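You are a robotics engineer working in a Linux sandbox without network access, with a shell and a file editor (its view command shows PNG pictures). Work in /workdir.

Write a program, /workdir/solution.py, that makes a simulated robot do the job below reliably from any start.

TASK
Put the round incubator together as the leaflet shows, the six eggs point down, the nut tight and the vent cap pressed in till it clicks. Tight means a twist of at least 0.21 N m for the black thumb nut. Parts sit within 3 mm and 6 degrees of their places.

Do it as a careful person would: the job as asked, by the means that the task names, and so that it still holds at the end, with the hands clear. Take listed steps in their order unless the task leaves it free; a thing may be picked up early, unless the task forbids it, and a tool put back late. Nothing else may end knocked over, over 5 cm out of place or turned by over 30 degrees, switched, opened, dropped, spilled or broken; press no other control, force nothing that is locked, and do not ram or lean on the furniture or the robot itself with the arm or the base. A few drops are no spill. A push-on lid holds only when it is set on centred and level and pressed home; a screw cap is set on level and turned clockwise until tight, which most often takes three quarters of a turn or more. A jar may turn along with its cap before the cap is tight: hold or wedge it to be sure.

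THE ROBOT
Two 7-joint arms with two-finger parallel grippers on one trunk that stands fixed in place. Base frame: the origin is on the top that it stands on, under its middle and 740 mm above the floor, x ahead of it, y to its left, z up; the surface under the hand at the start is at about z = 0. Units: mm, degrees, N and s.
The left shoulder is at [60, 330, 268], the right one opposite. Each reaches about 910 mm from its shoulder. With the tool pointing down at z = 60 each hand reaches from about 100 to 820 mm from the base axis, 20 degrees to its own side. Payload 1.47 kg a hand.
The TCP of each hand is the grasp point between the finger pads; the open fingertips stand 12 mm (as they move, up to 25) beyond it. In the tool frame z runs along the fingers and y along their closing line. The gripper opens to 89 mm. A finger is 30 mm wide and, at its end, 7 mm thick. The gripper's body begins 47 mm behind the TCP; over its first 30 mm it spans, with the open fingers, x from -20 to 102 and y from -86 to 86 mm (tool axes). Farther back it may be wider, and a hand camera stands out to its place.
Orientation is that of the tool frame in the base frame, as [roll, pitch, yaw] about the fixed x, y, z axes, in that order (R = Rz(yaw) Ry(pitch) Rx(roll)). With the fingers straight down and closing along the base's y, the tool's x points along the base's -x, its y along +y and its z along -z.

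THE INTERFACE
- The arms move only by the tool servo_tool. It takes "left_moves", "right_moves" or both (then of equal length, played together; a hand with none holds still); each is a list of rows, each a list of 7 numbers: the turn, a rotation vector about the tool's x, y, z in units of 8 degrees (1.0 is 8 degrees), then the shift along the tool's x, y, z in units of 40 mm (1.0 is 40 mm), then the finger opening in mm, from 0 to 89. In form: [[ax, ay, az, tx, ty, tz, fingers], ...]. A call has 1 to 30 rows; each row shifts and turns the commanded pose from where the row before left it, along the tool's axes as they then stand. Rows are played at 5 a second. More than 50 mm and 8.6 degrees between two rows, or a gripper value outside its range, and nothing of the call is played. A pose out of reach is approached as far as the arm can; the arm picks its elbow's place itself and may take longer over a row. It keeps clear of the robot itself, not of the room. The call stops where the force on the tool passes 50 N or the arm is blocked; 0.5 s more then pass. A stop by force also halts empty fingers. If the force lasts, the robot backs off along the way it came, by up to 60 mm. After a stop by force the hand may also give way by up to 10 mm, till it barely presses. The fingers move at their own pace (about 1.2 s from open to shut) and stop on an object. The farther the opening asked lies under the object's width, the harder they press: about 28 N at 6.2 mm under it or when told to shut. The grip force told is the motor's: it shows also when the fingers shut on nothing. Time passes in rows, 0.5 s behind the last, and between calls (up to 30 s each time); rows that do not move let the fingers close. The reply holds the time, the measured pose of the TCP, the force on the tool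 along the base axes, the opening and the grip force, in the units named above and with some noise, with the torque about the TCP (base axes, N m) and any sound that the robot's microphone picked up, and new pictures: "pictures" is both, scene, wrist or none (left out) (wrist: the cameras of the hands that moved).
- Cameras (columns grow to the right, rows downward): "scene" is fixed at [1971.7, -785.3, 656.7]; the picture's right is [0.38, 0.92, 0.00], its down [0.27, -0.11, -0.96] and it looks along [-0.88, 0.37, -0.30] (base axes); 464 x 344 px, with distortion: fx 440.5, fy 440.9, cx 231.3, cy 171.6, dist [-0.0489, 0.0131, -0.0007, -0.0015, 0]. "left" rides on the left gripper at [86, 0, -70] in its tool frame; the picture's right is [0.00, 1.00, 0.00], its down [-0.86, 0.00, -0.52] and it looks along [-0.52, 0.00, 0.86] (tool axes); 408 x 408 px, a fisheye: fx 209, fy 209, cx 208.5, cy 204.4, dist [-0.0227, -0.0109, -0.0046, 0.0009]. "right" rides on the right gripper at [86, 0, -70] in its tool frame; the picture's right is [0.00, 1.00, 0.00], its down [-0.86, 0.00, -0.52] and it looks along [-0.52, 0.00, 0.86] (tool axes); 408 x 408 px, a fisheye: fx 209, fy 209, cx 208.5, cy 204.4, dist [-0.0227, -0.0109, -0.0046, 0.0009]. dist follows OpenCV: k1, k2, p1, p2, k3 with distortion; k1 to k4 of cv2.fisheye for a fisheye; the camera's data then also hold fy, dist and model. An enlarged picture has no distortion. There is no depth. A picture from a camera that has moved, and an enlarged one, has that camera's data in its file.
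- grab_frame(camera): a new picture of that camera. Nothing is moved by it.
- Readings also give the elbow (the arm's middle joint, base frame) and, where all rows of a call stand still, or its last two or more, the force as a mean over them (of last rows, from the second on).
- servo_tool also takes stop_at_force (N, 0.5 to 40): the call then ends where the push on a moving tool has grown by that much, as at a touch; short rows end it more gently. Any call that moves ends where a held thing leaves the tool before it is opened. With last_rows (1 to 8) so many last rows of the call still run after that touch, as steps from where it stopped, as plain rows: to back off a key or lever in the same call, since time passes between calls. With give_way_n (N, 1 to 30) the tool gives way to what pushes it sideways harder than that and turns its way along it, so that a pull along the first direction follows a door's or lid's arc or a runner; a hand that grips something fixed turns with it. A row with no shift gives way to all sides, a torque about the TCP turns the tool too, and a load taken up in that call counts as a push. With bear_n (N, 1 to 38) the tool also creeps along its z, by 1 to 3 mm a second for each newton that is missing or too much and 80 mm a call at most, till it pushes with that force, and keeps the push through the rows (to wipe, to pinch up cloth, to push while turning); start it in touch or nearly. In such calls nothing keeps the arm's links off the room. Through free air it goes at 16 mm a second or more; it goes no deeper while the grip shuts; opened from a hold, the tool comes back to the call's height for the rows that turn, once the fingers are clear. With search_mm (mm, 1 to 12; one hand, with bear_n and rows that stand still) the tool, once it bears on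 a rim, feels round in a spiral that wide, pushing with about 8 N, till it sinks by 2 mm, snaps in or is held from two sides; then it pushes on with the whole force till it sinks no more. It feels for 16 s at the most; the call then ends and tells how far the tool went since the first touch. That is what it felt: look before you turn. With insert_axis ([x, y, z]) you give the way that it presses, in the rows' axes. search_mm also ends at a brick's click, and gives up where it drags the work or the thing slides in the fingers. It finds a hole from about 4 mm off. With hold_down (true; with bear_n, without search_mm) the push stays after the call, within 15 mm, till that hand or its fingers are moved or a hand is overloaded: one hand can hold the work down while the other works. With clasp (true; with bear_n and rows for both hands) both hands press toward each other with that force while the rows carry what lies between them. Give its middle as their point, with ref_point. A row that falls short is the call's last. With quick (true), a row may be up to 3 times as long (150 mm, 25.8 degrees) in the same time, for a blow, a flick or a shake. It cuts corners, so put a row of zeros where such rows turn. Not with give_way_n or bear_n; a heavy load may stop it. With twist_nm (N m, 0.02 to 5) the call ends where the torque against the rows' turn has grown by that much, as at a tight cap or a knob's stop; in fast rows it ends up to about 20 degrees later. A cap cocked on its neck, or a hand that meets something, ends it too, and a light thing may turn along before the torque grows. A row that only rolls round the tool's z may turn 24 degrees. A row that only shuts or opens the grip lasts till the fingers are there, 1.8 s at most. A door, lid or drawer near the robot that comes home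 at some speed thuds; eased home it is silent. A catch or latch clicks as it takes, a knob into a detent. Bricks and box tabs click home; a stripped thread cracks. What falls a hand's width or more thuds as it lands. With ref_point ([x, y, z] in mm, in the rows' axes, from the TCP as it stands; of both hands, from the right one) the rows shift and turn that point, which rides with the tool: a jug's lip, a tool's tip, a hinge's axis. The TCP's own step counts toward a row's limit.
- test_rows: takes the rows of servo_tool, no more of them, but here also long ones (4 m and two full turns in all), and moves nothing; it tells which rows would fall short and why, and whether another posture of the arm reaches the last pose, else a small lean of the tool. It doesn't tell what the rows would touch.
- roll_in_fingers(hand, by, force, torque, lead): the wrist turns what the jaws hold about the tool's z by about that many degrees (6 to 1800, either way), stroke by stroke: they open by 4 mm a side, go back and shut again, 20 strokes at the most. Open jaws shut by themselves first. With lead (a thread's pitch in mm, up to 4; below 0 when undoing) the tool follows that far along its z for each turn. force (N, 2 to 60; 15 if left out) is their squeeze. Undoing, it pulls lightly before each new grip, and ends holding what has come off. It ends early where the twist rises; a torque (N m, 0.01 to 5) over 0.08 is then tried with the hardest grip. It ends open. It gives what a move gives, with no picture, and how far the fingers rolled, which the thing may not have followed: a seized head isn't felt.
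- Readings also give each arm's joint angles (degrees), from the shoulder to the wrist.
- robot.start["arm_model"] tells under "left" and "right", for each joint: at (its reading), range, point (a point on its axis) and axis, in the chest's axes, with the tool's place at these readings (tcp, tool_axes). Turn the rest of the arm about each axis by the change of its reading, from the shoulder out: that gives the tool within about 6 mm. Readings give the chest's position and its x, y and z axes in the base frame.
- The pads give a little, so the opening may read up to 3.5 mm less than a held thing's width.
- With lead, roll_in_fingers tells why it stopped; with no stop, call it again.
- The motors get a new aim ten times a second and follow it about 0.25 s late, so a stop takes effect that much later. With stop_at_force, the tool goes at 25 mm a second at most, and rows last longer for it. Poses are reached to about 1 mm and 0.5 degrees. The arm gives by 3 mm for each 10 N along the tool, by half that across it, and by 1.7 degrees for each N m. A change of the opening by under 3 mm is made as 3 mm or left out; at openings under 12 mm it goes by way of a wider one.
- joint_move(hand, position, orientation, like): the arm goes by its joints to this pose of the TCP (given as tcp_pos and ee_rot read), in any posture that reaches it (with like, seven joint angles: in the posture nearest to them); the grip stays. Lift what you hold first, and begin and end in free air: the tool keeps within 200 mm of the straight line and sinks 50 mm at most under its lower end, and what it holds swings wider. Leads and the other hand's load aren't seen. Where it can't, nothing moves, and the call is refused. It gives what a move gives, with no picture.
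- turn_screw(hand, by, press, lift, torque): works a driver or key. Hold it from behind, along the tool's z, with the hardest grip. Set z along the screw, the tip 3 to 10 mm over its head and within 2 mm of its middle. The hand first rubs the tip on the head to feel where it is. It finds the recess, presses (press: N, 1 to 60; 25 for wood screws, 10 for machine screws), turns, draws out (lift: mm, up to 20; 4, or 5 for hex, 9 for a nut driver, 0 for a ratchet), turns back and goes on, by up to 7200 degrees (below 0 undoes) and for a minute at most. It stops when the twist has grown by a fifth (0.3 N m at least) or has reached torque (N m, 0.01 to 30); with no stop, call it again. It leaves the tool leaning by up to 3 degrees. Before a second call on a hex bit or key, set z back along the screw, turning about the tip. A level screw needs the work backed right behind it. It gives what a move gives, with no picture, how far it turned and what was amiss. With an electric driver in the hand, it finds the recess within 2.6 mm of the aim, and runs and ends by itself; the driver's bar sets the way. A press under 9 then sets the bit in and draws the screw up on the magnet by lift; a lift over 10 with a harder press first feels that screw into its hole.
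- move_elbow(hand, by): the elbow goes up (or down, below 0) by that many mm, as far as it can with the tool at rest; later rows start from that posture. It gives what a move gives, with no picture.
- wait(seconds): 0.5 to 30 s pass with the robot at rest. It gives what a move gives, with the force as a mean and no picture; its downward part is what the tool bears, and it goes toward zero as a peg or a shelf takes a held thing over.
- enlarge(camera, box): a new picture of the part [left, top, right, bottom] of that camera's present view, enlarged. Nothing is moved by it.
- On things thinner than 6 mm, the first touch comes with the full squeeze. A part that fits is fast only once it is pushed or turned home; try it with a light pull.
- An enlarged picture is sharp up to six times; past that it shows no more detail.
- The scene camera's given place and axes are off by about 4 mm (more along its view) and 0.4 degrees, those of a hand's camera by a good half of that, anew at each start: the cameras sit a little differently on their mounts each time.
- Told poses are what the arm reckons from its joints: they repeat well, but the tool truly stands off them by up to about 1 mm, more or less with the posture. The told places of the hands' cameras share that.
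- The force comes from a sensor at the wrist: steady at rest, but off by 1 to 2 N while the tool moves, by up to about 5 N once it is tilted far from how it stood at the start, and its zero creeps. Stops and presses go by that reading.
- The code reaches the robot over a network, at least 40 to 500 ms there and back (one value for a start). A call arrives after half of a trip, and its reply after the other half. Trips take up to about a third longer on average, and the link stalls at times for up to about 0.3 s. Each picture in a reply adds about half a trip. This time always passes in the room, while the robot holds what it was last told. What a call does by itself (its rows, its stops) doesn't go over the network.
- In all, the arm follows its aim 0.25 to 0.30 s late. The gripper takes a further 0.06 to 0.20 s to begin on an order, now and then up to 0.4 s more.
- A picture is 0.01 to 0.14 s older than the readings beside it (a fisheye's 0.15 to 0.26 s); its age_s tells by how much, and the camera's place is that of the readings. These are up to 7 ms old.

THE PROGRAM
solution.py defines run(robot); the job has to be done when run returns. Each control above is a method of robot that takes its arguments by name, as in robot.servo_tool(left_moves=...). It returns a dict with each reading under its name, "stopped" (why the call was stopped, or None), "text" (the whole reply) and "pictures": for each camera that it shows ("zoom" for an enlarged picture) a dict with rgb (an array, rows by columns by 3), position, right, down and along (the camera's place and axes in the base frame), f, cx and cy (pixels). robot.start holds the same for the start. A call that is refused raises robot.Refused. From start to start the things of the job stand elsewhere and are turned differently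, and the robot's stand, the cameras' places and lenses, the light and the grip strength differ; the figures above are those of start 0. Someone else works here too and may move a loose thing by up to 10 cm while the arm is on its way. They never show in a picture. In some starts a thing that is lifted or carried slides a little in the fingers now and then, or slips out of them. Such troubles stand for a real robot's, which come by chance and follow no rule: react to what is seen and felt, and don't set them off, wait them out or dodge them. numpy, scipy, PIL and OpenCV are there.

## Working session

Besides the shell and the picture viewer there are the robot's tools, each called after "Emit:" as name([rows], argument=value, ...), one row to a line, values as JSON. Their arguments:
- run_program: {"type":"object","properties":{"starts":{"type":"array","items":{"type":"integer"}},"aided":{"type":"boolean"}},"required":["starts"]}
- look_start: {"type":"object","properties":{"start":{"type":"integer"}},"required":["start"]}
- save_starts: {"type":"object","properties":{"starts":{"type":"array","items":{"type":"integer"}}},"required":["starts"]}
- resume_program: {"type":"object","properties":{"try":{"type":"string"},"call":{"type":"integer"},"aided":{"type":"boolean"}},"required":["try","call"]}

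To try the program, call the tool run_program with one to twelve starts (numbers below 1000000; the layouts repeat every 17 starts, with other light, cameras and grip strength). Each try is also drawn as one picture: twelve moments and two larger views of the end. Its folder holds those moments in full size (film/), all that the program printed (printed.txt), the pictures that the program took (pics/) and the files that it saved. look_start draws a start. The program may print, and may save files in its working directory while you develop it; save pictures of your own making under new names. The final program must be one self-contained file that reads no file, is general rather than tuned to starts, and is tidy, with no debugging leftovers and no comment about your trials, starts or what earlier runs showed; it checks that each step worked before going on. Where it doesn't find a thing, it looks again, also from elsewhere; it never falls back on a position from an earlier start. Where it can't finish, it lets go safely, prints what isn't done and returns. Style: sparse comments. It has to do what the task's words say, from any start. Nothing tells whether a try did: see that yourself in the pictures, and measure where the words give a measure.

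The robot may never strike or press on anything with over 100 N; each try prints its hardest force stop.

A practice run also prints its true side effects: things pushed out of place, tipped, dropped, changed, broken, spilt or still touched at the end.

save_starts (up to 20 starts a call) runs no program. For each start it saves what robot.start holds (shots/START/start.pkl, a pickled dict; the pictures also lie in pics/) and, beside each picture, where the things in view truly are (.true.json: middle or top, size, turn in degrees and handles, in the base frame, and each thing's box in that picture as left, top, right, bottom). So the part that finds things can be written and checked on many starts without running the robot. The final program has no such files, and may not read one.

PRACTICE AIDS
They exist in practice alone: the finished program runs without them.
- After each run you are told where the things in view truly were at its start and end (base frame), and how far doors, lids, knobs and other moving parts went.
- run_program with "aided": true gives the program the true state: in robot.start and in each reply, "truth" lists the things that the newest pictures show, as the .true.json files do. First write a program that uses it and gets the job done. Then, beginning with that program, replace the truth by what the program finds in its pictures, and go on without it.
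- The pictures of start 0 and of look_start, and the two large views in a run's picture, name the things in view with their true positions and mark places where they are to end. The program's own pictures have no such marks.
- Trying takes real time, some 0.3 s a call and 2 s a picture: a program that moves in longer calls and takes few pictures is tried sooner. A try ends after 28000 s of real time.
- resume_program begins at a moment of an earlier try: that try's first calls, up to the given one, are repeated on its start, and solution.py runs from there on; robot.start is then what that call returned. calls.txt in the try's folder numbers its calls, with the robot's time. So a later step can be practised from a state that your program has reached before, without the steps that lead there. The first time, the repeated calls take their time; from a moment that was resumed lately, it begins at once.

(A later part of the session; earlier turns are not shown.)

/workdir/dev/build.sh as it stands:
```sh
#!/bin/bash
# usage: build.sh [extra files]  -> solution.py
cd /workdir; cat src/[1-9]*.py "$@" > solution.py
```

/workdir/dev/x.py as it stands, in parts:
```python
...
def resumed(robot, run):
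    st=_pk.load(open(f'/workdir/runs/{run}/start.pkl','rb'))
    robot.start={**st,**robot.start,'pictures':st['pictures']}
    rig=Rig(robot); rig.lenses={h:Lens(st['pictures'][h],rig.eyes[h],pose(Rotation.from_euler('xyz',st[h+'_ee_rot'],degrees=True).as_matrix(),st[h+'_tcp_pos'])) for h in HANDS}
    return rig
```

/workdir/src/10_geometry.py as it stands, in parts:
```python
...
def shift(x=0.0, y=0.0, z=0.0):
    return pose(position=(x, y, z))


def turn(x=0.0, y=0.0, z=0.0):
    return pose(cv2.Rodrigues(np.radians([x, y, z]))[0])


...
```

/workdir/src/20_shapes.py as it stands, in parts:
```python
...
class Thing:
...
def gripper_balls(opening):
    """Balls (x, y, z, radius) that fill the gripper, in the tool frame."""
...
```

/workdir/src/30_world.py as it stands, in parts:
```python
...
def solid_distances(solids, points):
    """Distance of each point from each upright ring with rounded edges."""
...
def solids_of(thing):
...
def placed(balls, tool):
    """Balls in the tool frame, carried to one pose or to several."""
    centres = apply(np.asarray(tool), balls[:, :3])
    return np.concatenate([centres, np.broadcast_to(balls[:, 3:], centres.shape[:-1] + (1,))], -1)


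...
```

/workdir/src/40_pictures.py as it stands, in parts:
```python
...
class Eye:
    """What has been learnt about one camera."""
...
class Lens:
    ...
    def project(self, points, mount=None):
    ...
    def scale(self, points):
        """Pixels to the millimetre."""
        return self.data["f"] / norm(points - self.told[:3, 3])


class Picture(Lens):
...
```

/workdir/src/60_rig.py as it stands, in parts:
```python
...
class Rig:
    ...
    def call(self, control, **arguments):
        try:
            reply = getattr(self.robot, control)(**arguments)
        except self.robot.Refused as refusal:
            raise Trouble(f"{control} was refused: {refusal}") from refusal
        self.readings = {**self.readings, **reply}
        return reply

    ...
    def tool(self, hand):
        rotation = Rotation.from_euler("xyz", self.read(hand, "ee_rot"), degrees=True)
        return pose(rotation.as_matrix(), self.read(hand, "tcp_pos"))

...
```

```bash
cd /workdir && cat dev/x.py dev/e13.py; sed -n 1,12p runs/031_start3/log.txt | cut -c1-700; grep -n -E 'truth hatching egg \[(2|1)[0-9][0-9]\.0, (2|1)|thud|heard: [^N]' runs/031_start3/log.txt | cut -c1-200; sed -n 140,156p runs/031_start3/log.txt | cut -c1-200
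```

```text
import pickle as _pk, re
np.set_printoptions(precision=1, suppress=True, linewidth=220, legacy='1.25')
def resumed(robot, run):
    st=_pk.load(open(f'/workdir/runs/{run}/start.pkl','rb'))
    robot.start={**st,**robot.start,'pictures':st['pictures']}
    rig=Rig(robot); rig.lenses={h:Lens(st['pictures'][h],rig.eyes[h],pose(Rotation.from_euler('xyz',st[h+'_ee_rot'],degrees=True).as_matrix(),st[h+'_tcp_pos'])) for h in HANDS}
    return rig
def run(robot):
    rig=resumed(robot,'023_start7'); h='left'; rig.grip(h,35)
    print(rig.width(h),rig.read(h,'grip_force'))
    print(rig.move(h,upward(rig.tool(h),HEIGHT),stride=10)['stopped'])
    rig.frame(h); near=lambda: [(t['centre'],t['tilt']) for t in rig.readings['truth'] if t['name']=='hatching egg' and (norm(np.array(t['centre'])-(340,220,27))<110 or t['centre'][2]<-100)]
    print(near())
    rig.opening[h]=60
    r=rig.call('servo_tool',left_moves=[[0.]*6+[60.]]); print(r.get('heard'), r['stopped'])
    for i in range(5):
        r=rig.call('wait',seconds=1.0); rig.frame(h); print(r.get('heard'),near())
HEIGHT=53
  48.6 #41 stock [('base', [434.0, 45.0], 0), ('carousel', [654.0, 6.0], 0), ('dome', [209.0, -86.0], 0), ('holder', [195.0, 99.0], 0), ('pot', [826.0, 30.0], 0), ('pot', [609.0, 190.0], 0), ('pot', [757.0, 197.0], 0), ('cap', [471.0, -151.0], 0), ('nut', [789.0, -59.0], 0), ('egg', [322.0, 234.0], 0), ('egg', [230.0, 311.0], 0), ('egg', [368.0, -94.0], 0), ('egg', [415.0, 220.0], 0), ('egg', [48.0, 103.0], 0), ('egg', [246.0, 222.0], 0)] [ 408.6 -300.9   -0. ] tilt 1.3 yaw -178.1
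  72.0 #54 calibrate right 0.74 [-0.8   1.72  2.39 -0.03 -0.14 -0.04] [430.1  45.6   0.1] tilt 0.0 yaw 90.1
  92.5 #69 calibrate left 0.75 [-0.34 -0.08 -0.73 -0.01 -0.12 -0.04] [431.7  44.7   0.1] tilt 0.0 yaw 90.1
  92.5 #69 refined [('base', [432.0, 45.0], 0), ('carousel', [652.0, 8.0], 0), ('dome', [213.0, -90.0], 0), ('holder', [195.0, 99.0], 0), ('pot', [824.0, 29.0], 0), ('pot', [610.0, 187.0], 0), ('pot', [756.0, 193.0], 0), ('cap', [471.0, -154.0], 0), ('nut', [788.0, -61.0], 0), ('egg', [321.0, 235.0], 0), ('egg', [229.0, 311.0], 0), ('egg', [369.0, -98.0], 0), ('egg', [417.0, 215.0], 0), ('egg', [52.0, 98.0], 0), ('egg', [248.0, 217.0], 0), ('stud', [434.0, 44.0], 0)] [ 406.8 -303.4    0.1] tilt 0.7 yaw -178.0
  92.5 #69 PLAN pot left [609.5 187.1   0. ] tilt 0.0 yaw 0.0 lean 0 heading -15 -> [476.7  18.8  13.5] tilt 0.0 yaw -14.9 final
 110.9 #74   examine pot 0.97 [611.2 189.    0. ] tilt 0.0 yaw 0.0 moved [1.74 1.87 0.  ]
 115.4 #77   measure pot [0.95 0.95] [611.4 188.8   0. ] tilt 0.0 yaw 0.0 moved [ 0.19 -0.15  0.  ]
 117.8 #78   take True 42.0 16.1
 121.5 #79       truth water pot [476.0, 19.0, 65.0] tilt 0 yaw 57.0
 121.5 #80   hold [0.98] [-0.23  0.08 -0.   -0.    0.01 -0.  ] width 42.0
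 121.5 #81   measure base [0.68 0.68] [431.   44.9  -0. ] tilt 0.0 yaw 90.1 moved [-0.65  0.23 -0.  ]
 125.4 #83       truth water pot [475.0, 20.0, 38.0] tilt 0 yaw 58.0
135: 611.4 #300       truth hatching egg [203.0, 234.0, 23.0] tilt 56 yaw -19.0
136: 614.3 #301       truth hatching egg [200.0, 224.0, 21.0] tilt 84 yaw -17.0
163: 690.2 #341       truth hatching egg [219.0, 260.0, 58.0] tilt 2 yaw -81.0
165: 693.9 #344       truth hatching egg [219.0, 261.0, 32.0] tilt 2 yaw -81.0
167: 698.7 #348       truth hatching egg [219.0, 261.0, 28.0] tilt 2 yaw -81.0
169: 700.0 #349       truth hatching egg [218.0, 260.0, 27.0] tilt 0 yaw -81.0
 622.5 #307   find_on_table egg True [193.9 198.8  18.2] tilt 84.0 yaw -18.3
 622.5 #307   find_again egg [193.9 198.8  18.2] tilt 84.0 yaw -18.3
 622.5 #307 PLAN egg left [52.2 97.9  0. ] tilt 0.0 yaw 0.0 lean 12 heading -240 -> [372.2  45.2  46. ] tilt 0.0 yaw 163.6 final
 631.1 #311   examine egg 0.96 [51.7 96.9  0. ] tilt 0.0 yaw 0.0 moved [-0.55 -1.02  0.  ]
 635.7 #314   measure egg [0.91 0.91] [51.9 97.1  0. ] tilt 0.0 yaw 0.0 moved [0.17 0.18 0.  ]
 638.0 #315   take True 40.9 16.4
 644.8 #316       truth hatching egg [364.0, 43.0, 104.0] tilt 1 yaw -9.0
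 645.9 #317       truth hatching egg [373.0, 43.0, 104.0] tilt 1 yaw -4.0
 645.9 #318   hold [0.94] [ 1.73 -0.78  0.36 -0.   -0.03 -0.  ] width 40.9
 645.9 #319   measure carousel [0.88 0.88] [429.7  43.8  42. ] tilt 0.0 yaw -1.3 moved [-0.47  0.01  0.  ]
 647.9 #320       truth hatching egg [371.0, 45.0, 104.0] tilt 1 yaw -4.0
 649.4 #321       truth hatching egg [370.0, 45.0, 89.0] tilt 1 yaw -4.0
 655.0 #325     servo_tool {'stop_at_force': 3} stopped: stopped in row 8 (left hand): touch heard: None
 655.0 #325       truth hatching egg [371.0, 46.0, 73.0] tilt 1 yaw -4.0
 655.0 #325   lower [-0.12  0.55  0.12] [0.3 0.2 0.5]
 657.6 #328   measure egg [0.9 0.9] [372.3  46.2  46. ] tilt 1.0 yaw 163.7 moved [0.66 0.46 0.  ]
 657.6 #328 PLAN egg left [193.9 198.8  18.2] tilt 84.0 yaw -18.3 lean 42 heading 71 -> [271.3 234.1  18.2] tilt 84.0 yaw -18.3 relay
```

```bash
cd /workdir && sed -n 122,140p runs/031_start3/log.txt | cut -c1-200; grep -E 'PLAN|!!|  test|refined' runs/031_start11/log.txt | cut -c1-420 | head -60
```

```text
 575.5 #277   examine egg 0.96 [247.9 215.4   0. ] tilt 0.0 yaw 0.0 moved [-0.27 -1.42  0.  ]
 579.9 #280   measure egg [0.91 0.91] [247.4 215.6  -0. ] tilt 0.0 yaw 0.0 moved [-0.49  0.2  -0.  ]
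 582.2 #281   take True 41.6 16.7
 588.9 #282       truth hatching egg [487.0, 44.0, 106.0] tilt 0 yaw 27.0
 589.9 #284   hold [0.84] [ 0.08 -0.04 -0.02 -0.   -0.32 -0.  ] width 41.6
 589.9 #285   measure carousel [0.81 0.81] [430.2  43.8  42. ] tilt 0.0 yaw -1.4 moved [0.12 0.03 0.  ]
 593.5 #287       truth hatching egg [487.0, 43.0, 89.0] tilt 1 yaw 26.0
 599.0 #291     servo_tool {'stop_at_force': 3} stopped: stopped in row 7 (left hand): touch heard: None
 599.0 #291       truth hatching egg [487.0, 42.0, 73.0] tilt 0 yaw 27.0
 599.0 #291   lower [ 0.03 -0.21  0.28] [0.2 0.3 0.3]
 601.4 #294   measure egg [0.92 0.92] [488.3  42.1  46. ] tilt 0.5 yaw -1.4 moved [ 0.09 -0.16  0.  ]
 601.4 #294 PLAN egg left [228.7 311.1   0. ] tilt 0.0 yaw 0.0 lean 24 heading 0 -> [372.2  45.2  46. ] tilt 0.0 yaw -106.4 final
 609.9 #299   examine egg 0.9 [227.7 310.2   0. ] tilt 0.0 yaw 0.0 moved [-1.01 -0.91  0.  ]
 611.4 #300       truth hatching egg [203.0, 234.0, 23.0] tilt 56 yaw -19.0
 614.3 #301       truth hatching egg [200.0, 224.0, 21.0] tilt 84 yaw -17.0
 614.3 #302   measure FAILED egg [0.16 0.24]
 614.3 #302 !! take the egg is not where it was expected
 622.5 #307   examine egg 0.74 [193.9 198.8  18.2] tilt 84.0 yaw -18.3 moved [-11.49 -24.28  18.24]
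 622.5 #307   find_on_table egg True [193.9 198.8  18.2] tilt 84.0 yaw -18.3
 106.5 #69 refined [('base', [489.0, 100.0], 0), ('carousel', [706.0, 8.0], 0), ('dome', [234.0, -81.0], 0), ('holder', [245.0, 99.0], 0), ('pot', [629.0, 202.0], 0), ('pot', [902.0, 184.0], 0), ('pot', [829.0, 213.0], 0), ('cap', [868.0, 22.0], 0), ('nut', [677.0, 273.0], 0), ('egg', [94.0, 206.0], 0), ('egg', [304.0, 289.0], 0), ('egg', [182.0, 214.0], 0), ('egg', [486.0, -61.0], 0), ('egg', [180.0, 65.0], 3), ('eg
 106.5 #69 PLAN pot left [629.1 202.5   0. ] tilt 0.0 yaw 0.0 lean 0 heading -15 -> [437.4 101.9  13.5] tilt 0.0 yaw -1.8 final
 152.0 #90 PLAN pot left [829.2 213.5   0. ] tilt 0.0 yaw 0.0 lean 24 heading -15 -> [514.1  54.3  13.5] tilt 0.0 yaw -46.7 final
 188.6 #111 PLAN pot left [902.2 183.9   0. ] tilt 0.0 yaw 0.0 lean 60 heading -15 -> [680. 180.   0.] tilt 0.0 yaw -15.0 relay
 225.0 #132 PLAN pot left [681.3 179.6   0. ] tilt 0.0 yaw -15.0 lean 0 heading -15 -> [516.4 144.8  13.5] tilt 0.0 yaw 43.2 final
 253.8 #150 PLAN carousel left [705.6   7.9   0. ] tilt 0.0 yaw 0.8 lean 24 heading -29 -> [489.1  99.7  42. ] tilt 0.0 yaw 28.3 final
 294.3 #171 PLAN nut left [676.9 272.9   0. ] tilt 0.0 yaw 0.0 lean 0 heading 0 -> [489.3  99.9  82. ] tilt 0.0 yaw -16.8 final
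 534.9 #214 PLAN egg left [486.3 -61.    0. ] tilt 0.0 yaw 0.0 lean 0 heading -45 -> [487.1  41.3  46. ] tilt 0.0 yaw -3.1 final
 565.9 #234 PLAN egg left [309.5  65.    3.8] tilt 6.1 yaw -0.3 lean 6 heading -45 -> [440.3 131.4  46. ] tilt 0.0 yaw 11.9 final
 569.6 #237 PLAN egg left [314.7  67.5   4. ] tilt 4.2 yaw -0.5 lean 4 heading -45 -> [440.3 131.4  46. ] tilt 0.0 yaw 11.9 final
 597.7 #256 PLAN egg left [303.7 289.3   0. ] tilt 0.0 yaw 0.0 lean 0 heading -15 -> [540.5 125.8  46. ] tilt 0.0 yaw -3.1 final
 634.8 #277 PLAN egg left [180.2  64.7   3.7] tilt 2.9 yaw -0.0 lean 3 heading -60 -> [437.3  73.3  46. ] tilt 0.0 yaw 11.9 final
 667.8 #296 PLAN egg left [181.5 213.9   0. ] tilt 0.0 yaw 0.0 lean 24 heading -45 -> [492.  157.6  46. ] tilt 0.0 yaw 56.9 final
 704.0 #317 PLAN egg right [ 94.2 206.5   0. ] tilt 0.0 yaw 0.0 lean 0 heading 60 -> [537.3  68.   46. ] tilt 0.0 yaw -18.1 final
 713.5 #321     test right hand would fall short: row 1, 2, 3, 4, 5, 6, 7, 8 (row 1: the arm would meet the other arm; short by 243.0 mm and 0.0 degrees; another posture of the arm reaches the last pose)
 713.5 #321 !! take the right arm cannot go the planned way
 713.5 #321 PLAN egg right [ 94.2 206.5   0. ] tilt 0.0 yaw 0.0 lean 0 heading -30 -> [537.3  68.   46. ] tilt 0.0 yaw 71.9 final
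 718.2 #323     test right hand would fall short: row 1, 2, 3, 4, 5, 6, 7 (row 1: the arm would meet the other arm; short by 195.0 mm and 0.0 degrees; another posture of the arm reaches the last pose)
 718.2 #323 !! take the right arm cannot go the planned way
 718.2 #323 PLAN egg right [ 94.2 206.5   0. ] tilt 0.0 yaw 0.0 lean 0 heading -210 -> [537.3  68.   46. ] tilt 0.0 yaw -108.1 final
 724.6 #325     test right hand would fall short: row 1, 2, 3, 4, 5, 6, 7, 8, 9, 10, 11, 12, 13, 14, 15, 16, 17, 18, 19, 20, 21, 22, 23 (row 1: the arm would meet the other arm; short by 184.0 mm and 0.0 degrees; another 
 724.6 #325 !! take the right arm cannot go the planned way
 724.6 #325 PLAN egg right [ 94.2 206.5   0. ] tilt 0.0 yaw 0.0 lean 0 heading 15 -> [537.3  68.   46. ] tilt 0.0 yaw 26.9 final
 730.0 #327     test right hand would fall short: row 1, 2, 3, 4, 5, 6, 7, 8, 9 (row 1: the arm would meet the other arm; short by 250.0 mm and 0.0 degrees; another posture of the arm reaches the last pose)
 730.0 #327 !! take the right arm cannot go the planned way
 730.0 #327 PLAN egg right [ 94.2 206.5   0. ] tilt 0.0 yaw 0.0 lean 0 heading -150 -> [537.3  68.   46. ] tilt 0.0 yaw -168.1 final
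 736.6 #329     test right hand would fall short: row 1, 2, 3, 4, 5, 6, 7, 8, 9, 10 (row 1: the arm would meet the other arm; short by 247.0 mm and 0.0 degrees; another posture of the arm reaches the last pose)
 736.6 #329 !! take the right arm cannot go the planned way
 736.6 #329 PLAN egg right [ 94.2 206.5   0. ] tilt 0.0 yaw 0.0 lean 24 heading 90 -> [537.3  68.   46. ] tilt 0.0 yaw -18.1 final
 746.9 #331     test right hand would fall short: row 1, 2, 3, 4, 5, 6, 7, 8, 9, 10, 11, 12, 13, 14, 15, 16, 17, 18, 19, 20, 21, 22, 23, 24, 25, 26 (row 1: the arm would meet the other arm; short by 302.0 mm and 0.0 degre
 746.9 #331 !! take the right arm cannot go the planned way
 746.9 #331 PLAN egg right [ 94.2 206.5   0. ] tilt 0.0 yaw 0.0 lean 0 heading -75 -> [537.3  68.   46. ] tilt 0.0 yaw 116.9 final
 746.9 #331 !! call joint_move was refused: it found no way there; nothing moved
 746.9 #331 PLAN egg right [ 94.2 206.5   0. ] tilt 0.0 yaw 0.0 lean 0 heading -120 -> [537.3  68.   46. ] tilt 0.0 yaw -168.1 final
 754.1 #333     test right hand would fall short: row 1, 2, 3, 4, 5, 6, 7, 8, 9, 10 (row 1: the arm would meet the other arm; short by 299.0 mm and 0.0 degrees; another posture of the arm reaches the last pose)
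 754.1 #333 !! take the right arm cannot go the planned way
 754.1 #333 PLAN egg right [ 94.2 206.5   0. ] tilt 0.0 yaw 0.0 lean 24 heading -180 -> [537.3  68.   46. ] tilt 0.0 yaw -108.1 final
 757.9 #335     test right hand would fall short: row 1, 2, 3, 4, 5, 6 (row 1: the arm would meet the other arm; short by 275.0 mm and 0.0 degrees; another posture of the arm reaches the last pose)
 757.9 #335 !! take the right arm cannot go the planned way
 757.9 #335 PLAN egg right [ 94.2 206.5   0. ] tilt 0.0 yaw 0.0 lean 24 heading -225 -> [537.3  68.   46. ] tilt 0.0 yaw -63.1 final
 761.4 #337     test right hand would fall short: row 1, 2, 3, 4, 5, 6, 7, 8, 9 (row 1: the arm would meet the other arm; short by 253.0 mm and 0.0 degrees; another posture of the arm reaches the last pose)
 761.4 #337 !! take the right arm cannot go the planned way
 761.4 #337 PLAN egg right [ 94.2 206.5   0. ] tilt 0.0 yaw 0.0 lean 24 heading 45 -> [537.3  68.   46. ] tilt 0.0 yaw 26.9 final
 761.4 #337 !! call joint_move was refused: it found no way there; nothing moved
 761.4 #337 PLAN egg right [ 94.2 206.5   0. ] tilt 0.0 yaw 0.0 lean 24 heading -165 -> [537.3  68.   46. ] tilt 0.0 yaw -48.1 final
 766.9 #339     test right hand would fall short: row 1, 2, 3, 4, 5, 6, 7, 8, 9, 10, 11, 12, 13 (row 1: the arm would meet the other arm; short by 244.0 mm and 0.0 degrees; another posture of the arm reaches the last pose
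 766.9 #339 !! take the right arm cannot go the planned way
 766.9 #339 PLAN egg right [ 94.2 206.5   0. ] tilt 0.0 yaw 0.0 lean 24 heading 0 -> [537.3  68.   46. ] tilt 0.0 yaw -93.1 final
 773.0 #341     test right hand would fall short: row 1, 2, 3, 4, 5, 6 (row 1: the arm would meet the other arm; short by 275.0 mm and 0.0 degrees; another posture of the arm reaches the last pose)
 773.0 #341 !! take the right arm cannot go the planned way
 773.0 #341 PLAN egg right [ 94.2 206.5   0. ] tilt 0.0 yaw 0.0 lean 24 heading -45 -> [537.3  68.   46. ] tilt 0.0 yaw -48.1 final
 810.3 #361 PLAN dome right [234.  -80.7   0. ] tilt 0.0 yaw 0.0 lean 0 heading 60 -> [486.5  98.6  48. ] tilt 0.0 yaw -3.4 final
 854.3 #385 PLAN cap left [868.   22.2   0. ] tilt 0.0 yaw 0.0 lean 60 heading -30 -> [680. 180.   0.] tilt 0.0 yaw 0.0 relay
 872.2 #394 !! take the fingers did not get around the cap
 872.2 #394 PLAN cap right [868.1  23.2   0. ] tilt 0.0 yaw 0.0 lean 60 heading 15 -> [540. -80.   0.] tilt 0.0 yaw 0.0 relay
 887.6 #400 !! take the right hand did not get through: stopped in row 9 (right hand): the arm was blocked; the commanded pose is now the measured one
 887.6 #400 PLAN cap left [868.1  23.2   0. ] tilt 0.0 yaw 0.0 lean 45 heading 0 -> [680. 180.   0.] tilt 0.0 yaw -15.0 relay
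 925.9 #422 PLAN cap left [680.7 179.5   0. ] tilt 0.0 yaw -15.0 lean 0 heading -15 -> [486.8  98.4 135. ] tilt 0.0 yaw -18.4 final
```

View /workdir/runs/031_start8/film.png

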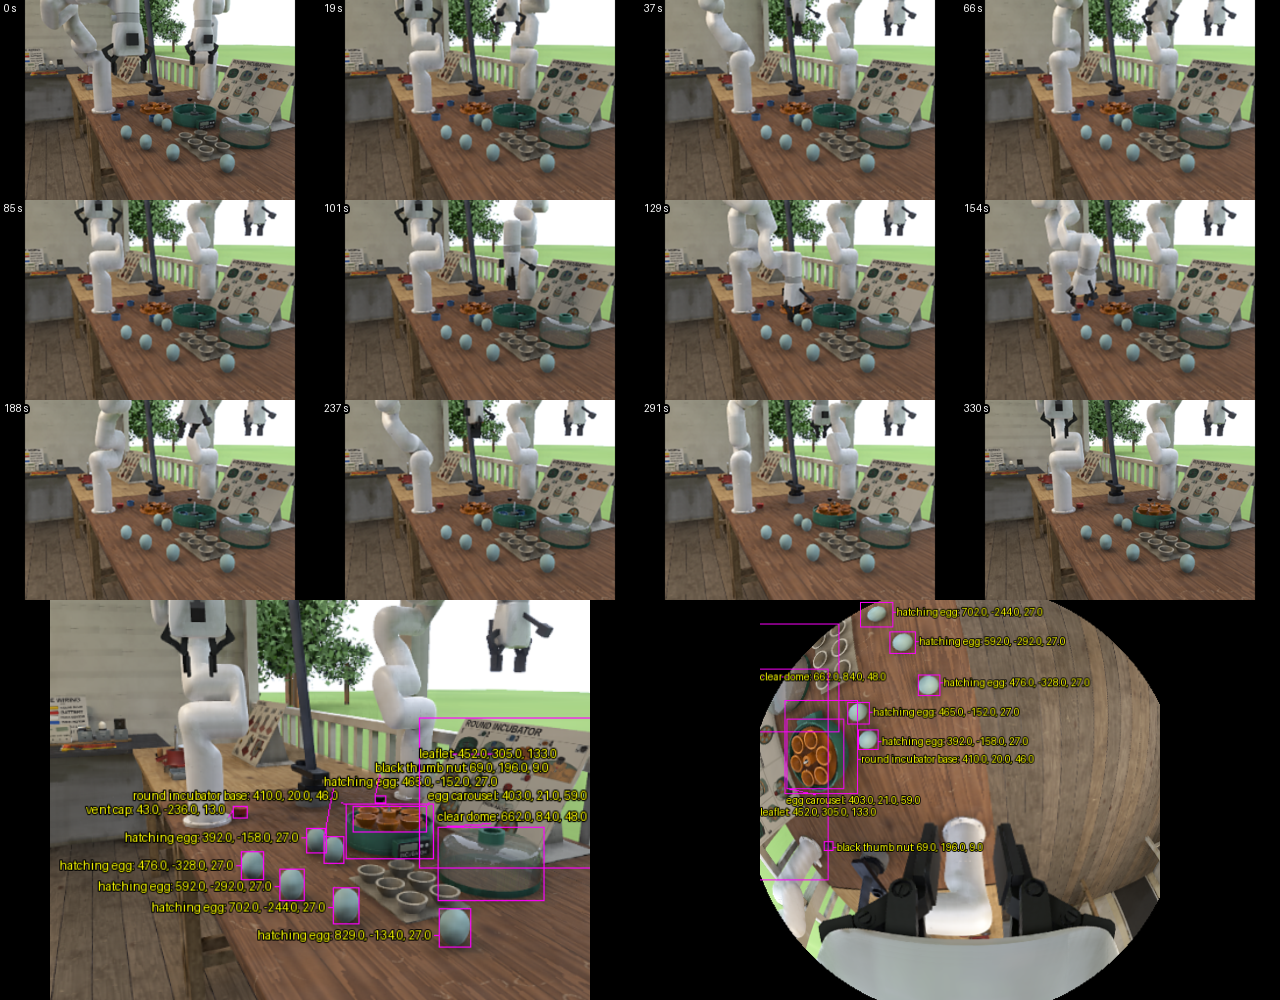

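```bash
cd /workdir && cat > dev/e14.py <<'EOF'
def run(robot):
    print(robot.start['text'][:1500])
    rig=resumed(robot,'031_start3'); h='left'
    print(rig.arms[h].limits.tolist())
    r=rig.call('test_rows',left_moves=[[0,0,0,0,0,-1,35.]]); print(r['text'][:400])
    r=rig.call('servo_tool',left_moves=[[0,0,0,0,0,-0.5,35.]]); print(r['text'][:900])
EOF
dev/build.sh dev/x.py dev/e14.py; grep -n -E 'PLAN|!!|stopped: stopped in row [0-9]+ \(.* (blocked|passed)|truth leaflet|truth round|find_' runs/031_start13/log.txt | cut -c1-200 | head -30; echo;  grep -n -E 'PLAN|!!|truth leaflet|truth round|find_|calib|measure base|lower' runs/031_start16/log.txt | cut -c1-200 | head -40
```

```text
5: 101.9 #69 PLAN pot right [ 591.5 -131.9    0. ] tilt 0.0 yaw 0.0 lean 0 heading 15 -> [443.4   3.   13.5] tilt 0.0 yaw 17.1 final
17: 150.6 #91 PLAN pot left [724.3 250.8   0. ] tilt 0.0 yaw 0.0 lean 12 heading 0 -> [535.    4.9  13.5] tilt 0.0 yaw -27.6 final
29: 189.2 #113 PLAN pot left [862.9  -8.1   0. ] tilt 0.0 yaw 0.0 lean 60 heading -30 -> [ 640. -100.    0.] tilt 0.0 yaw -60.0 relay
33: 207.0 #122 !! take the fingers did not get around the pot
34: 207.0 #122 PLAN pot right [863.8  -7.6  -0. ] tilt 0.0 yaw 0.0 lean 53 heading 15 -> [ 640. -100.    0.] tilt 0.0 yaw -15.0 relay
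39: 234.2 #134       truth leaflet [504.0, -319.0, 133.0] tilt 0 yaw -180.0
46: 246.5 #144 PLAN pot right [ 639.9 -100.     0. ] tilt 0.0 yaw -15.0 lean 0 heading 15 -> [485.3  83.5  13.5] tilt 0.0 yaw 47.1 final
59: 276.1 #163 PLAN carousel left [732.1  62.2   0. ] tilt 0.0 yaw 7.5 lean 24 heading -23 -> [488.5  28.5  42. ] tilt 0.0 yaw 2.4 final
66: 304.5 #177   find_base False [488.5  28.5   0. ] tilt 0.0 yaw 92.4
67: 304.5 #177 !! mount the base is not where it was expected
88: 364.5 #204   find_base True [487.7  31.9   0. ] tilt 0.0 yaw 97.7
89: 381.5 #217   find_again base [487.4  30.7   0. ] tilt 0.0 yaw 92.1
90: 381.5 #217 PLAN carousel left [659.  140.5   0. ] tilt 0.0 yaw 15.0 lean 0 heading -15 -> [487.4  30.7  42. ] tilt 0.0 yaw 2.1 final
102: 423.8 #238 PLAN nut right [ 745.6 -101.     0. ] tilt 0.0 yaw 0.0 lean 24 heading 15 -> [487.8  30.8  82. ] tilt 0.0 yaw 17.0 final
119: 659.0 #281   find_base True [490.3  29.4   0. ] tilt 0.0 yaw 91.8
120: 659.0 #281   find_again nut [490.3  29.4  76. ] tilt 0.0 yaw 91.8
121: 659.0 #281 PLAN egg left [254.2  74.    3.9] tilt 8.8 yaw 0.1 lean 9 heading -60 -> [432.3  27.5  46. ] tilt 0.0 yaw 16.8 final
124: 668.7 #286 PLAN egg left [259.6  73.8   4. ] tilt 3.0 yaw -0.0 lean 3 heading -60 -> [432.3  27.5  46. ] tilt 0.0 yaw 16.8 final
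138: 697.9 #305 PLAN egg left [433.7 263.    0. ] tilt 0.0 yaw 0.0 lean 0 heading -15 -> [515.3  80.9  46. ] tilt 0.0 yaw 31.6 final
150: 731.8 #326 PLAN egg left [591.  260.7   0. ] tilt 0.0 yaw 0.0 lean 0 heading 0 -> [545.3  31.8  46. ] tilt 0.0 yaw -28.4 final
162: 767.6 #347 PLAN egg left [305.5 233.3   0. ] tilt 0.0 yaw 0.0 lean 0 heading -15 -> [459.9 -20.4  46. ] tilt 0.0 yaw -58.4 final
176: 804.0 #368 PLAN egg left [276.1 322.6   0. ] tilt 0.0 yaw 0.0 lean 12 heading 0 -> [457.7  79.5  46. ] tilt 0.0 yaw 46.5 final
190: 839.1 #388 PLAN egg left [111.4 106.7   0. ] tilt 0.0 yaw 0.0 lean 12 heading -75 -> [517.6 -19.5  46. ] tilt 0.0 yaw 91.6 final
203: 883.4 #410 PLAN dome right [257.4 -80.7   0. ] tilt 0.0 yaw 0.0 lean 0 heading 45 -> [487.9  30.1  48. ] tilt 0.0 yaw 1.6 final
216: 926.0 #432 PLAN cap left [861.2 219.5   0. ] tilt 0.0 yaw 0.0 lean 24 heading -15 -> [489.   28.5 135. ] tilt 0.0 yaw -13.2 final

2:  62.1 #54 !! calibrate the base is not where it was seen
4: 122.5 #106 calibrate right 0.75 [ 2.87  0.64 -1.88  0.13  0.1   0.03] [ 335.  -188.9   -0.2] tilt 0.0 yaw -135.0
5: 140.3 #121 calibrate left 0.69 [ 1.55  2.38 -6.52  0.39 -0.06 -0.  ] [ 337.3 -187.6   -0.6] tilt 0.0 yaw -135.2
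7: 140.3 #121 PLAN pot right [377.1 -24.3   0. ] tilt 0.0 yaw 0.0 lean 0 heading 45 -> [ 324.  -137.3   13.5] tilt 0.0 yaw 44.8 final
13: 170.2 #134   measure base [0.61 0.65] [ 335.  -188.9    0. ] tilt 0.0 yaw -134.9 moved [-2.22 -1.35  0.  ]
17: 177.5 #139   lower [0.33 0.42 0.5 ] [-0.1  0.   0.9]
19: 179.7 #142 PLAN pot left [ 156.7 -256.6    0. ] tilt 0.0 yaw 0.0 lean 12 heading -30 -> [ 298.3 -225.7   13.5] tilt 0.0 yaw -89.9 final
21: 187.3 #146 !! take the left arm cannot go the planned way
22: 187.3 #146 PLAN pot left [ 156.7 -256.6    0. ] tilt 0.0 yaw 0.0 lean 12 heading 15 -> [ 298.3 -225.7   13.5] tilt 0.0 yaw 15.1 final
28: 200.9 #157   measure base [0.47 0.83] [ 337.4 -187.6   -0. ] tilt 0.0 yaw -135.3 moved [ 2.37  1.28 -0.  ]
32: 209.4 #163   lower [ 0.22 -0.45  0.49] [ 0.3 -0.9  0.4]
34: 211.8 #166 PLAN pot left [124.  198.8   0. ] tilt 0.0 yaw 0.0 lean 24 heading -60 -> [ 387.6 -201.3   13.5] tilt 0.0 yaw -135.3 final
41: 236.2 #179   measure base [0.72 0.72] [ 337.4 -186.3   -0. ] tilt 0.0 yaw -135.2 moved [ 0.04  1.38 -0.  ]
61: 268.1 #198   lower [-3.6  -0.13 11.53] [-1.4 -1.7  1.9]
63: 269.3 #201   measure base [0.44 0.71] [ 336.4 -184.3   -0. ] tilt 0.0 yaw -133.8 moved [-1.06  1.95 -0.  ]
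67: 276.6 #207   lower [ 0.12 -0.3  11.58] [ 1.   0.  -0.3]
69: 277.8 #210   measure base [0.73 0.73] [ 336.3 -184.3    0. ] tilt 0.0 yaw -133.8 moved [-0.09  0.04  0.  ]
71: 284.9 #216   lower [ 0.43  0.26 12.12] [3.8 0.6 0.4]
73: 286.1 #219   measure base [0.72 0.72] [ 336.  -184.7    0. ] tilt 0.0 yaw -133.8 moved [-0.27 -0.42  0.  ]
75: 293.3 #225   lower [ 0.08  0.26 12.42] [1.7 0.  1.3]
77: 294.4 #228   measure base [0.7 0.7] [ 336.3 -184.3   -0. ] tilt 0.0 yaw -133.8 moved [ 0.28  0.37 -0.  ]
79: 301.6 #234   lower [ 0.01 -0.21 12.2 ] [ 2.  -0.7 -0.1]
80: 301.6 #234 !! mount the pot did not go in
87: 313.4 #242   lower [ 0.83 -0.64  0.01] [ 0.8 -0.1  0.1]
89: 315.8 #245 PLAN pot right [380.8 -20.6   0. ] tilt 0.0 yaw -120.0 lean 0 heading 45 -> [ 386.8 -196.7   13.5] tilt 0.0 yaw -163.8 final
95: 337.4 #258   measure base [0.35 0.68] [ 333.1 -186.7   -0. ] tilt 0.0 yaw -133.5 moved [-3.24 -2.41 -0.  ]
100: 345.1 #264   lower [-0.38  0.47  0.7 ] [-0.6 -0.6  1.1]
102: 347.5 #267 PLAN carousel left [233.6  56.3   0. ] tilt 0.0 yaw -5.7 lean 0 heading -36 -> [ 333.1 -186.7   42. ] tilt 0.0 yaw -43.5 final
109: 372.8 #280   measure base [0.83 0.83] [ 336.  -185.4   -0. ] tilt 0.0 yaw -133.5 moved [ 2.94  1.37 -0.  ]
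117: 386.5 #288   lower [-0.45  0.75  0.21] [-0.7 -1.2  0.2]
119: 389.2 #291 PLAN nut right [ 115.2 -107.9    0. ] tilt 0.0 yaw 0.0 lean 12 heading 75 -> [ 336.  -185.4   82. ] tilt 0.0 yaw -43.5 final
131: 420.8 #312   lower [-0.05  0.17  0.09] [-0.9 -0.2  1. ]
136: 631.1 #323       truth round incubator base [313.0, -230.0, 46.0] tilt 0 yaw -106.0
143: 658.0 #341   find_base True [ 321.4 -234.4    0. ] tilt 0.0 yaw -136.0
144: 658.0 #341   find_again nut [ 321.4 -234.4   76.2] tilt 0.0 yaw -136.0
148: 696.4 #359   find_base True [ 320.9 -232.9    0. ] tilt 0.0 yaw -136.0
149: 696.4 #359   find_again nut [ 320.9 -232.9   76. ] tilt 0.0 yaw -136.0
150: 696.4 #359 PLAN egg right [ 246.7 -384.5    0. ] tilt 0.0 yaw 0.0 lean 12 heading -15 -> [ 264.6 -246.9   46. ] tilt 0.0 yaw 29.0 final
161: 717.4 #376   lower [-0.56 -0.41 -0.01] [-1.2 -0.1  1.2]
164: 719.8 #379 PLAN egg right [ 491.1 -149.7    0. ] tilt 0.0 yaw 0.0 lean 0 heading -15 -> [ 376.  -219.7   46. ] tilt 0.0 yaw 29.0 final
```

Emit:
resume_program(try="031_start3", call=359, aided=true)

```text
start 3: the program ran to its end; ended at 720 s after 2 calls; force stops 0; side effects: ri hatch2 is still touched; picture: runs/032_start3/film.png
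truly, at the start (base frame, mm): round incubator base middle [430.0, 53.0, 46.0], turned -180.0 degrees; water pot middle [610.0, 189.0, 13.0], turned 73.0 degrees; water pot middle [825.0, 29.0, 13.0], turned -91.0 degrees; water pot middle [756.0, 196.0, 13.0], turned -143.0 degrees; egg carousel middle [649.0, 7.0, 17.0], turned -177.0 degrees; hatching egg middle [318.0, 234.0, 27.0], turned 72.0 degrees; hatching egg middle [415.0, 214.0, 27.0], turned 38.0 degrees; hatching egg middle [226.0, 311.0, 27.0], turned -21.0 degrees; hatching egg middle [367.0, -99.0, 27.0], turned -168.0 degrees; hatching egg middle [247.0, 216.0, 27.0], turned 28.0 degrees; hatching egg middle [50.0, 98.0, 27.0], turned -168.0 degrees; clear dome middle [210.0, -90.0, 48.0], turned -180.0 degrees; black thumb nut middle [786.0, -63.0, 9.0], turned 159.0 degrees; vent cap middle [469.0, -155.0, 13.0], turned 9.0 degrees; leaflet middle [404.0, -305.0, 133.0], turned -178.0 degrees; hatching egg holder middle [195.0, 100.0, 13.0], turned 180.0 degrees
truly, at the end (base frame, mm): round incubator base middle [429.0, 52.0, 46.0], turned 178.0 degrees; water pot middle [474.0, 17.0, 27.0], turned 55.0 degrees; water pot middle [431.0, 96.0, 27.0], turned 155.0 degrees; egg carousel middle [429.0, 44.0, 59.0], turned 179.0 degrees; hatching egg middle [459.0, 94.0, 73.0], turned 100.0 degrees; hatching egg middle [401.0, 95.0, 73.0], turned 22.0 degrees; hatching egg middle [586.0, 37.0, 53.0], turned -40.0 degrees; hatching egg middle [399.0, -5.0, 73.0], turned -153.0 degrees; hatching egg middle [487.0, 42.0, 73.0], turned 27.0 degrees; hatching egg middle [371.0, 46.0, 73.0], turned -4.0 degrees; clear dome middle [210.0, -90.0, 48.0], turned -180.0 degrees; black thumb nut middle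 [429.0, 44.0, 85.0], turned 166.0 degrees; vent cap middle [469.0, -155.0, 13.0], turned 9.0 degrees; leaflet middle [404.0, -305.0, 133.0], turned -178.0 degrees; hatching egg holder middle [195.0, 100.0, 13.0], turned 180.0 degrees
t: 718.9
left_tcp_pos: [583.2, 37.0, 55.5]
left_ee_rot: [-180.0, 24.3, 10.4]
left_wrist_force: [0.1, 0.1, -0.3]
left_ft_torque: [-0.03, 0.0, 0.0]
left_gripper_width: 41.3
left_grip_force: 16.3
left_joint angles: [175.3, -69.6, -121.3, 60.7, -36.0, 89.4, 53.5]
left_elbow: [346.7, 308.0, 345.0]
right_tcp_pos: [365.3, -383.5, 399.7]
right_ee_rot: [180.0, 0.2, -9.9]
right_wrist_force: [-0.4, 0.3, 0.0]
right_ft_torque: [-0.05, -0.05, -0.01]
right_gripper_width: 50.8
right_grip_force: 0.2
right_joint angles: [-9.8, -30.2, -0.1, 116.5, -0.1, 93.8, 0.0]
right_elbow: [-41.1, -313.0, 547.9]
left joints allow a turn about the tool's z of: [230.0, -120.0]
chest position: [0.1, 0.0, 268.0]
chest axes: [[1.0, 0.0, 0.0], [0.0, 1.0, 0.0], [0.0, 0.0, 1.0]]
[[-175.0, 175.0], [-116.0, 118.0], [-175.0, 175.0], [-3.0, 181.0], [-175.0, 175.0], [-95.0, 178.0], [-175.0, 175.0]]
every row is in reach
t: 720.0
left_tcp_pos: [591.4, 38.8, 73.4]
left_ee_rot: [-180.0, 24.3, 10.5]
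left_wrist_force: [0.8, 0.1, -0.7]
left_ft_torque: [-0.03, 0.12, -0.01]
left_gripper_width: 41.3
left_grip_force: 17.5
left_joint angles: [175.2, -72.9, -113.9, 55.7, -42.3, 95.1, 54.8]
left_elbow: [349.0, 306.0, 334.2]
right_tcp_pos: [365.3, -383.6, 399.6]
right_ee_rot: [180.0, 0.2, -9.9]
right_wrist_force: [-0.6, 0.2, -0.2]
right_ft_torque: [-0.03, -0.07, -0.01]
right_gripper_width: 50.8
right_grip_force: 0.0
right_joint angles: [-9.8, -30.2, -0.2, 116.5, -0.1, 93.8, 0.0]
right_elbow: [-40.1, -313.0, 548.0]
left joints allow a turn about the tool's z of: [230.0, -120.0]
chest position: [0.1, 0.0, 268.0]
chest axes: [[1.0, 0.0, 0.0], [0.0, 1.0, 0.0], [0.0, 0.0, 1.0]]
```

```bash
cd /workdir && cat > dev/e14.py <<'EOF'
def run(robot):
    t=robot.start['text']; print('\n'.join(l for l in t.split('\n') if not l.startswith(('chest','t:'))))
    r=robot.enlarge(camera='scene',box=[130,40,430,300]); cv2.imwrite('sc.png',r['pictures']['zoom']['rgb'][...,::-1])
EOF
dev/build.sh dev/x.py dev/e14.py; sed -n 29,45p runs/031_start13/log.txt | cut -c1-200; sed -n 59,90p runs/031_start13/log.txt | cut -c1-200
```

```text
 189.2 #113 PLAN pot left [862.9  -8.1   0. ] tilt 0.0 yaw 0.0 lean 60 heading -30 -> [ 640. -100.    0.] tilt 0.0 yaw -60.0 relay
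 201.9 #119   examine pot 0.97 [863.3  -7.7   0. ] tilt 0.0 yaw 0.0 moved [0.44 0.32 0.  ]
 207.0 #121     servo_tool {'stop_at_force': 5} stopped: stopped in row 11 (left hand): touch heard: None
 207.0 #122   measure pot [0.95 0.95] [863.8  -7.6  -0. ] tilt 0.0 yaw 0.0 moved [ 0.44  0.11 -0.  ]
 207.0 #122 !! take the fingers did not get around the pot
 207.0 #122 PLAN pot right [863.8  -7.6  -0. ] tilt 0.0 yaw 0.0 lean 53 heading 15 -> [ 640. -100.    0.] tilt 0.0 yaw -15.0 relay
 222.1 #129   examine pot 0.98 [865.9  -9.2   0. ] tilt 0.0 yaw 0.0 moved [ 2.09 -1.55  0.  ]
 227.3 #132   measure pot [0.98 0.98] [865.8  -9.4   0. ] tilt 0.0 yaw 0.0 moved [-0.07 -0.19  0.  ]
 229.9 #133   take True 41.1 20.8
 234.2 #134       truth water pot [637.0, -99.0, 41.0] tilt 0 yaw 70.0
 234.2 #134       truth leaflet [504.0, -319.0, 133.0] tilt 0 yaw -180.0
 234.2 #135   hold [0.98] [ 0.39  0.44  0.53 -0.   -0.05  0.  ] width 41.1
 238.0 #137       truth water pot [639.0, -100.0, 18.0] tilt 0 yaw 71.0
 243.7 #141     servo_tool {'stop_at_force': 4.5} stopped: stopped in row 5 (right hand): touch heard: None
 243.7 #141       truth water pot [638.0, -100.0, 13.0] tilt 0 yaw 71.0
 243.7 #141   lower [-0.06  0.04 -0.47] [ 0.1  0.4 -0.8]
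 246.5 #144   measure pot [0.97 0.97] [ 639.6 -100.     0. ] tilt 0.2 yaw -15.0 moved [-0.35 -0.01  0.  ]
 276.1 #163 PLAN carousel left [732.1  62.2   0. ] tilt 0.0 yaw 7.5 lean 24 heading -23 -> [488.5  28.5  42. ] tilt 0.0 yaw 2.4 final
 291.5 #169   examine carousel 0.96 [730.9  61.3   0. ] tilt 0.0 yaw 7.3 moved [-1.13 -0.92  0.  ]
 296.7 #172   measure carousel [0.92 0.92] [731.   61.5  -0. ] tilt 0.0 yaw 7.3 moved [ 0.07  0.18 -0.  ]
 299.4 #173   take True 29.6 21.8
 304.5 #174       truth egg carousel [488.0, 29.0, 112.0] tilt 0 yaw -178.0
 304.5 #175   hold [0.89] [ 0.21 -0.64  0.09  0.   -0.01  0.57] width 29.6
 304.5 #176   measure FAILED base [0. 0.]
 304.5 #177   find_base False [488.5  28.5   0. ] tilt 0.0 yaw 92.4
 304.5 #177 !! mount the base is not where it was expected
 304.5 #177   ONWARD [660. 140.   0.] tilt 0.0 yaw 15.0 relay
 313.6 #178       truth egg carousel [661.0, 138.0, 78.0] tilt 0 yaw -165.0
 313.6 #179   hold [0.9] [ 0.05 -0.52  0.02  0.   -0.04 -0.06] width 29.6
 319.0 #181       truth egg carousel [661.0, 138.0, 19.0] tilt 0 yaw -165.0
 324.5 #185     servo_tool {'stop_at_force': 4.5} stopped: stopped in row 4 (left hand): touch heard: None
 326.9 #186     servo_tool {'stop_at_force': 4.5} stopped: stopped in row 8 (left hand): touch heard: None
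 329.3 #187     servo_tool {'stop_at_force': 4.5} stopped: stopped in row 8 (left hand): touch heard: None
 331.7 #188     servo_tool {'stop_at_force': 4.5} stopped: stopped in row 7 (left hand): touch heard: None
 331.7 #188       truth egg carousel [660.0, 140.0, 17.0] tilt 0 yaw -165.0
 334.1 #189     servo_tool {'stop_at_force': 4.5} stopped: stopped in row 8 (left hand): touch heard: None
 336.4 #190     servo_tool {'stop_at_force': 4.5} stopped: stopped in row 7 (left hand): touch heard: None
 338.7 #191     servo_tool {'stop_at_force': 4.5} stopped: stopped in row 8 (left hand): touch heard: None
 341.3 #192     servo_tool {'stop_at_force': 4.5} stopped: stopped in row 8 (left hand): touch heard: None
 343.6 #193     servo_tool {'stop_at_force': 4.5} stopped: stopped in row 7 (left hand): touch heard: None
 345.9 #194     servo_tool {'stop_at_force': 4.5} stopped: stopped in row 8 (left hand): touch heard: None
 348.3 #195     servo_tool {'stop_at_force': 4.5} stopped: stopped in row 8 (left hand): touch heard: None
 350.7 #196     servo_tool {'stop_at_force': 4.5} stopped: stopped in row 8 (left hand): touch heard: None
 353.1 #197     servo_tool {'stop_at_force': 4.5} stopped: stopped in row 8 (left hand): touch heard: None
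 353.1 #197   lower [-1.05  0.48  2.78] [-0.1 -0.5  0.7]
 356.5 #200   measure carousel [0.94 0.94] [658.8 140.8   0. ] tilt 0.1 yaw 14.9 moved [-0.13  0.33  0.  ]
 364.5 #204   find_base True [487.7  31.9   0. ] tilt 0.0 yaw 97.7
 381.5 #217   find_again base [487.4  30.7   0. ] tilt 0.0 yaw 92.1
 381.5 #217 PLAN carousel left [659.  140.5   0. ] tilt 0.0 yaw 15.0 lean 0 heading -15 -> [487.4  30.7  42. ] tilt 0.0 yaw 2.1 final
```

Emit:
resume_program(try="031_start13", call=121)

```text
start 13: the program ran to its end; ended at 208 s after 1 calls; force stops 0; side effects: ri wheel is still touched; picture: runs/033_start13/film.png
truly, at the start (base frame, mm): round incubator base middle [488.0, 37.0, 46.0], turned -178.0 degrees; water pot middle [590.0, -132.0, 13.0], turned 56.0 degrees; water pot middle [725.0, 252.0, 13.0], turned 106.0 degrees; water pot middle [864.0, -9.0, 13.0], turned 85.0 degrees; egg carousel middle [730.0, 61.0, 17.0], turned -172.0 degrees; hatching egg middle [589.0, 260.0, 27.0], turned 60.0 degrees; hatching egg middle [258.0, 73.0, 31.0], turned -178.0 degrees; hatching egg middle [110.0, 105.0, 27.0], turned 54.0 degrees; hatching egg middle [304.0, 232.0, 27.0], turned 57.0 degrees; hatching egg middle [432.0, 262.0, 27.0], turned 56.0 degrees; hatching egg middle [274.0, 321.0, 27.0], turned 1.0 degrees; clear dome middle [257.0, -82.0, 48.0], turned 176.0 degrees; black thumb nut middle [745.0, -102.0, 9.0], turned 85.0 degrees; vent cap middle [859.0, 219.0, 13.0], turned -20.0 degrees; leaflet middle [505.0, -313.0, 133.0], turned 179.0 degrees; hatching egg holder middle [257.0, 106.0, 13.0], turned -178.0 degrees
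truly, at the end (base frame, mm): round incubator base middle [488.0, 37.0, 46.0], turned -178.0 degrees; water pot middle [445.0, 2.0, 27.0], turned 74.0 degrees; water pot middle [535.0, 5.0, 27.0], turned 78.0 degrees; water pot middle [864.0, -9.0, 13.0], turned 85.0 degrees; egg carousel middle [731.0, 60.0, 17.0], turned -172.0 degrees; hatching egg middle [589.0, 260.0, 27.0], turned 60.0 degrees; hatching egg middle [258.0, 73.0, 31.0], turned -178.0 degrees; hatching egg middle [110.0, 105.0, 27.0], turned 54.0 degrees; hatching egg middle [304.0, 232.0, 27.0], turned 57.0 degrees; hatching egg middle [432.0, 262.0, 27.0], turned 56.0 degrees; hatching egg middle [274.0, 321.0, 27.0], turned 1.0 degrees; clear dome middle [257.0, -82.0, 48.0], turned 176.0 degrees; black thumb nut middle [745.0, -102.0, 9.0], turned 85.0 degrees; vent cap middle [859.0, 219.0, 13.0], turned -20.0 degrees; leaflet middle [505.0, -313.0, 133.0], turned 179.0 degrees
left_tcp_pos: [854.6, -2.6, 32.1]
left_ee_rot: [-179.9, -59.6, -30.2]
left_wrist_force: [-0.4, -0.1, 2.1]
left_ft_torque: [0.14, 0.19, 0.04]
left_gripper_width: 59.8
left_grip_force: 0.1
left_joint angles: [26.3, 84.8, 1.4, 34.8, 72.1, 2.5, -75.2]
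left_elbow: [324.9, 196.9, 242.0]
right_tcp_pos: [366.2, -382.8, 400.4]
right_ee_rot: [-180.0, 0.0, -10.0]
right_wrist_force: [-0.9, 0.5, -0.8]
right_ft_torque: [-0.09, -0.13, 0.0]
right_gripper_width: 51.3
right_grip_force: 0.1
right_joint angles: [-9.5, -30.2, -0.2, 116.5, -0.1, 93.7, 0.3]
right_elbow: [-41.1, -313.2, 548.1]
left joints allow a turn about the tool's z of: [190.0, -250.0]
stopped in row 11 (left hand): the force on the tool changed by as much as was asked; the commanded pose now lies on the row's line, as far along as the tool got
```

View /workdir/runs/033_start13/sc.png

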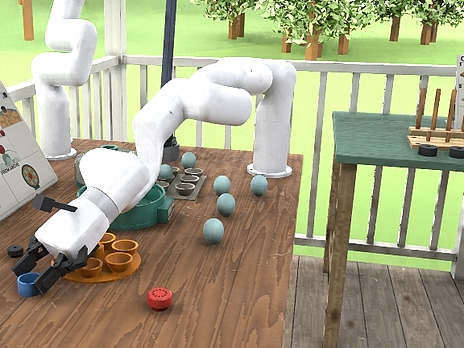

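```bash
cd /workdir && cat > dev/e14.py <<'EOF'
def run(robot):
    rig=resumed(robot,RUN); h='left'
    T=rig.tool(h); car=Thing('carousel',shift(730,61,0)@turn(z=8))
    balls=gripper_balls(60); P=placed(balls,T)
    d=solid_distances(solids_of(car),P[:,:3])-P[:,3:]
    for i in np.argsort(d.min(1))[:5]: print(balls[i],d[i].min(),solids_of(car)[d[i].argmin()])
    r=robot.enlarge(camera='scene',box=[130,160,230,235]); p=Picture(r['pictures']['zoom'],Eye(),np.eye(4))
    im=cv2.resize(p.data['rgb'][...,::-1],None,fx=2,fy=2,interpolation=cv2.INTER_CUBIC); im2=im.copy()
    for b in P:
        u=p.project(b[:3])*2; cv2.circle(im,tuple(u.astype(int)),int(2*b[3]*p.scale(b[:3])),(255,0,255),1)
    cv2.imwrite('sc.png',np.hstack([im2,im]))
RUN='031_start13'
EOF
dev/build.sh dev/x.py dev/e14.py
```

```text
(no output)
```

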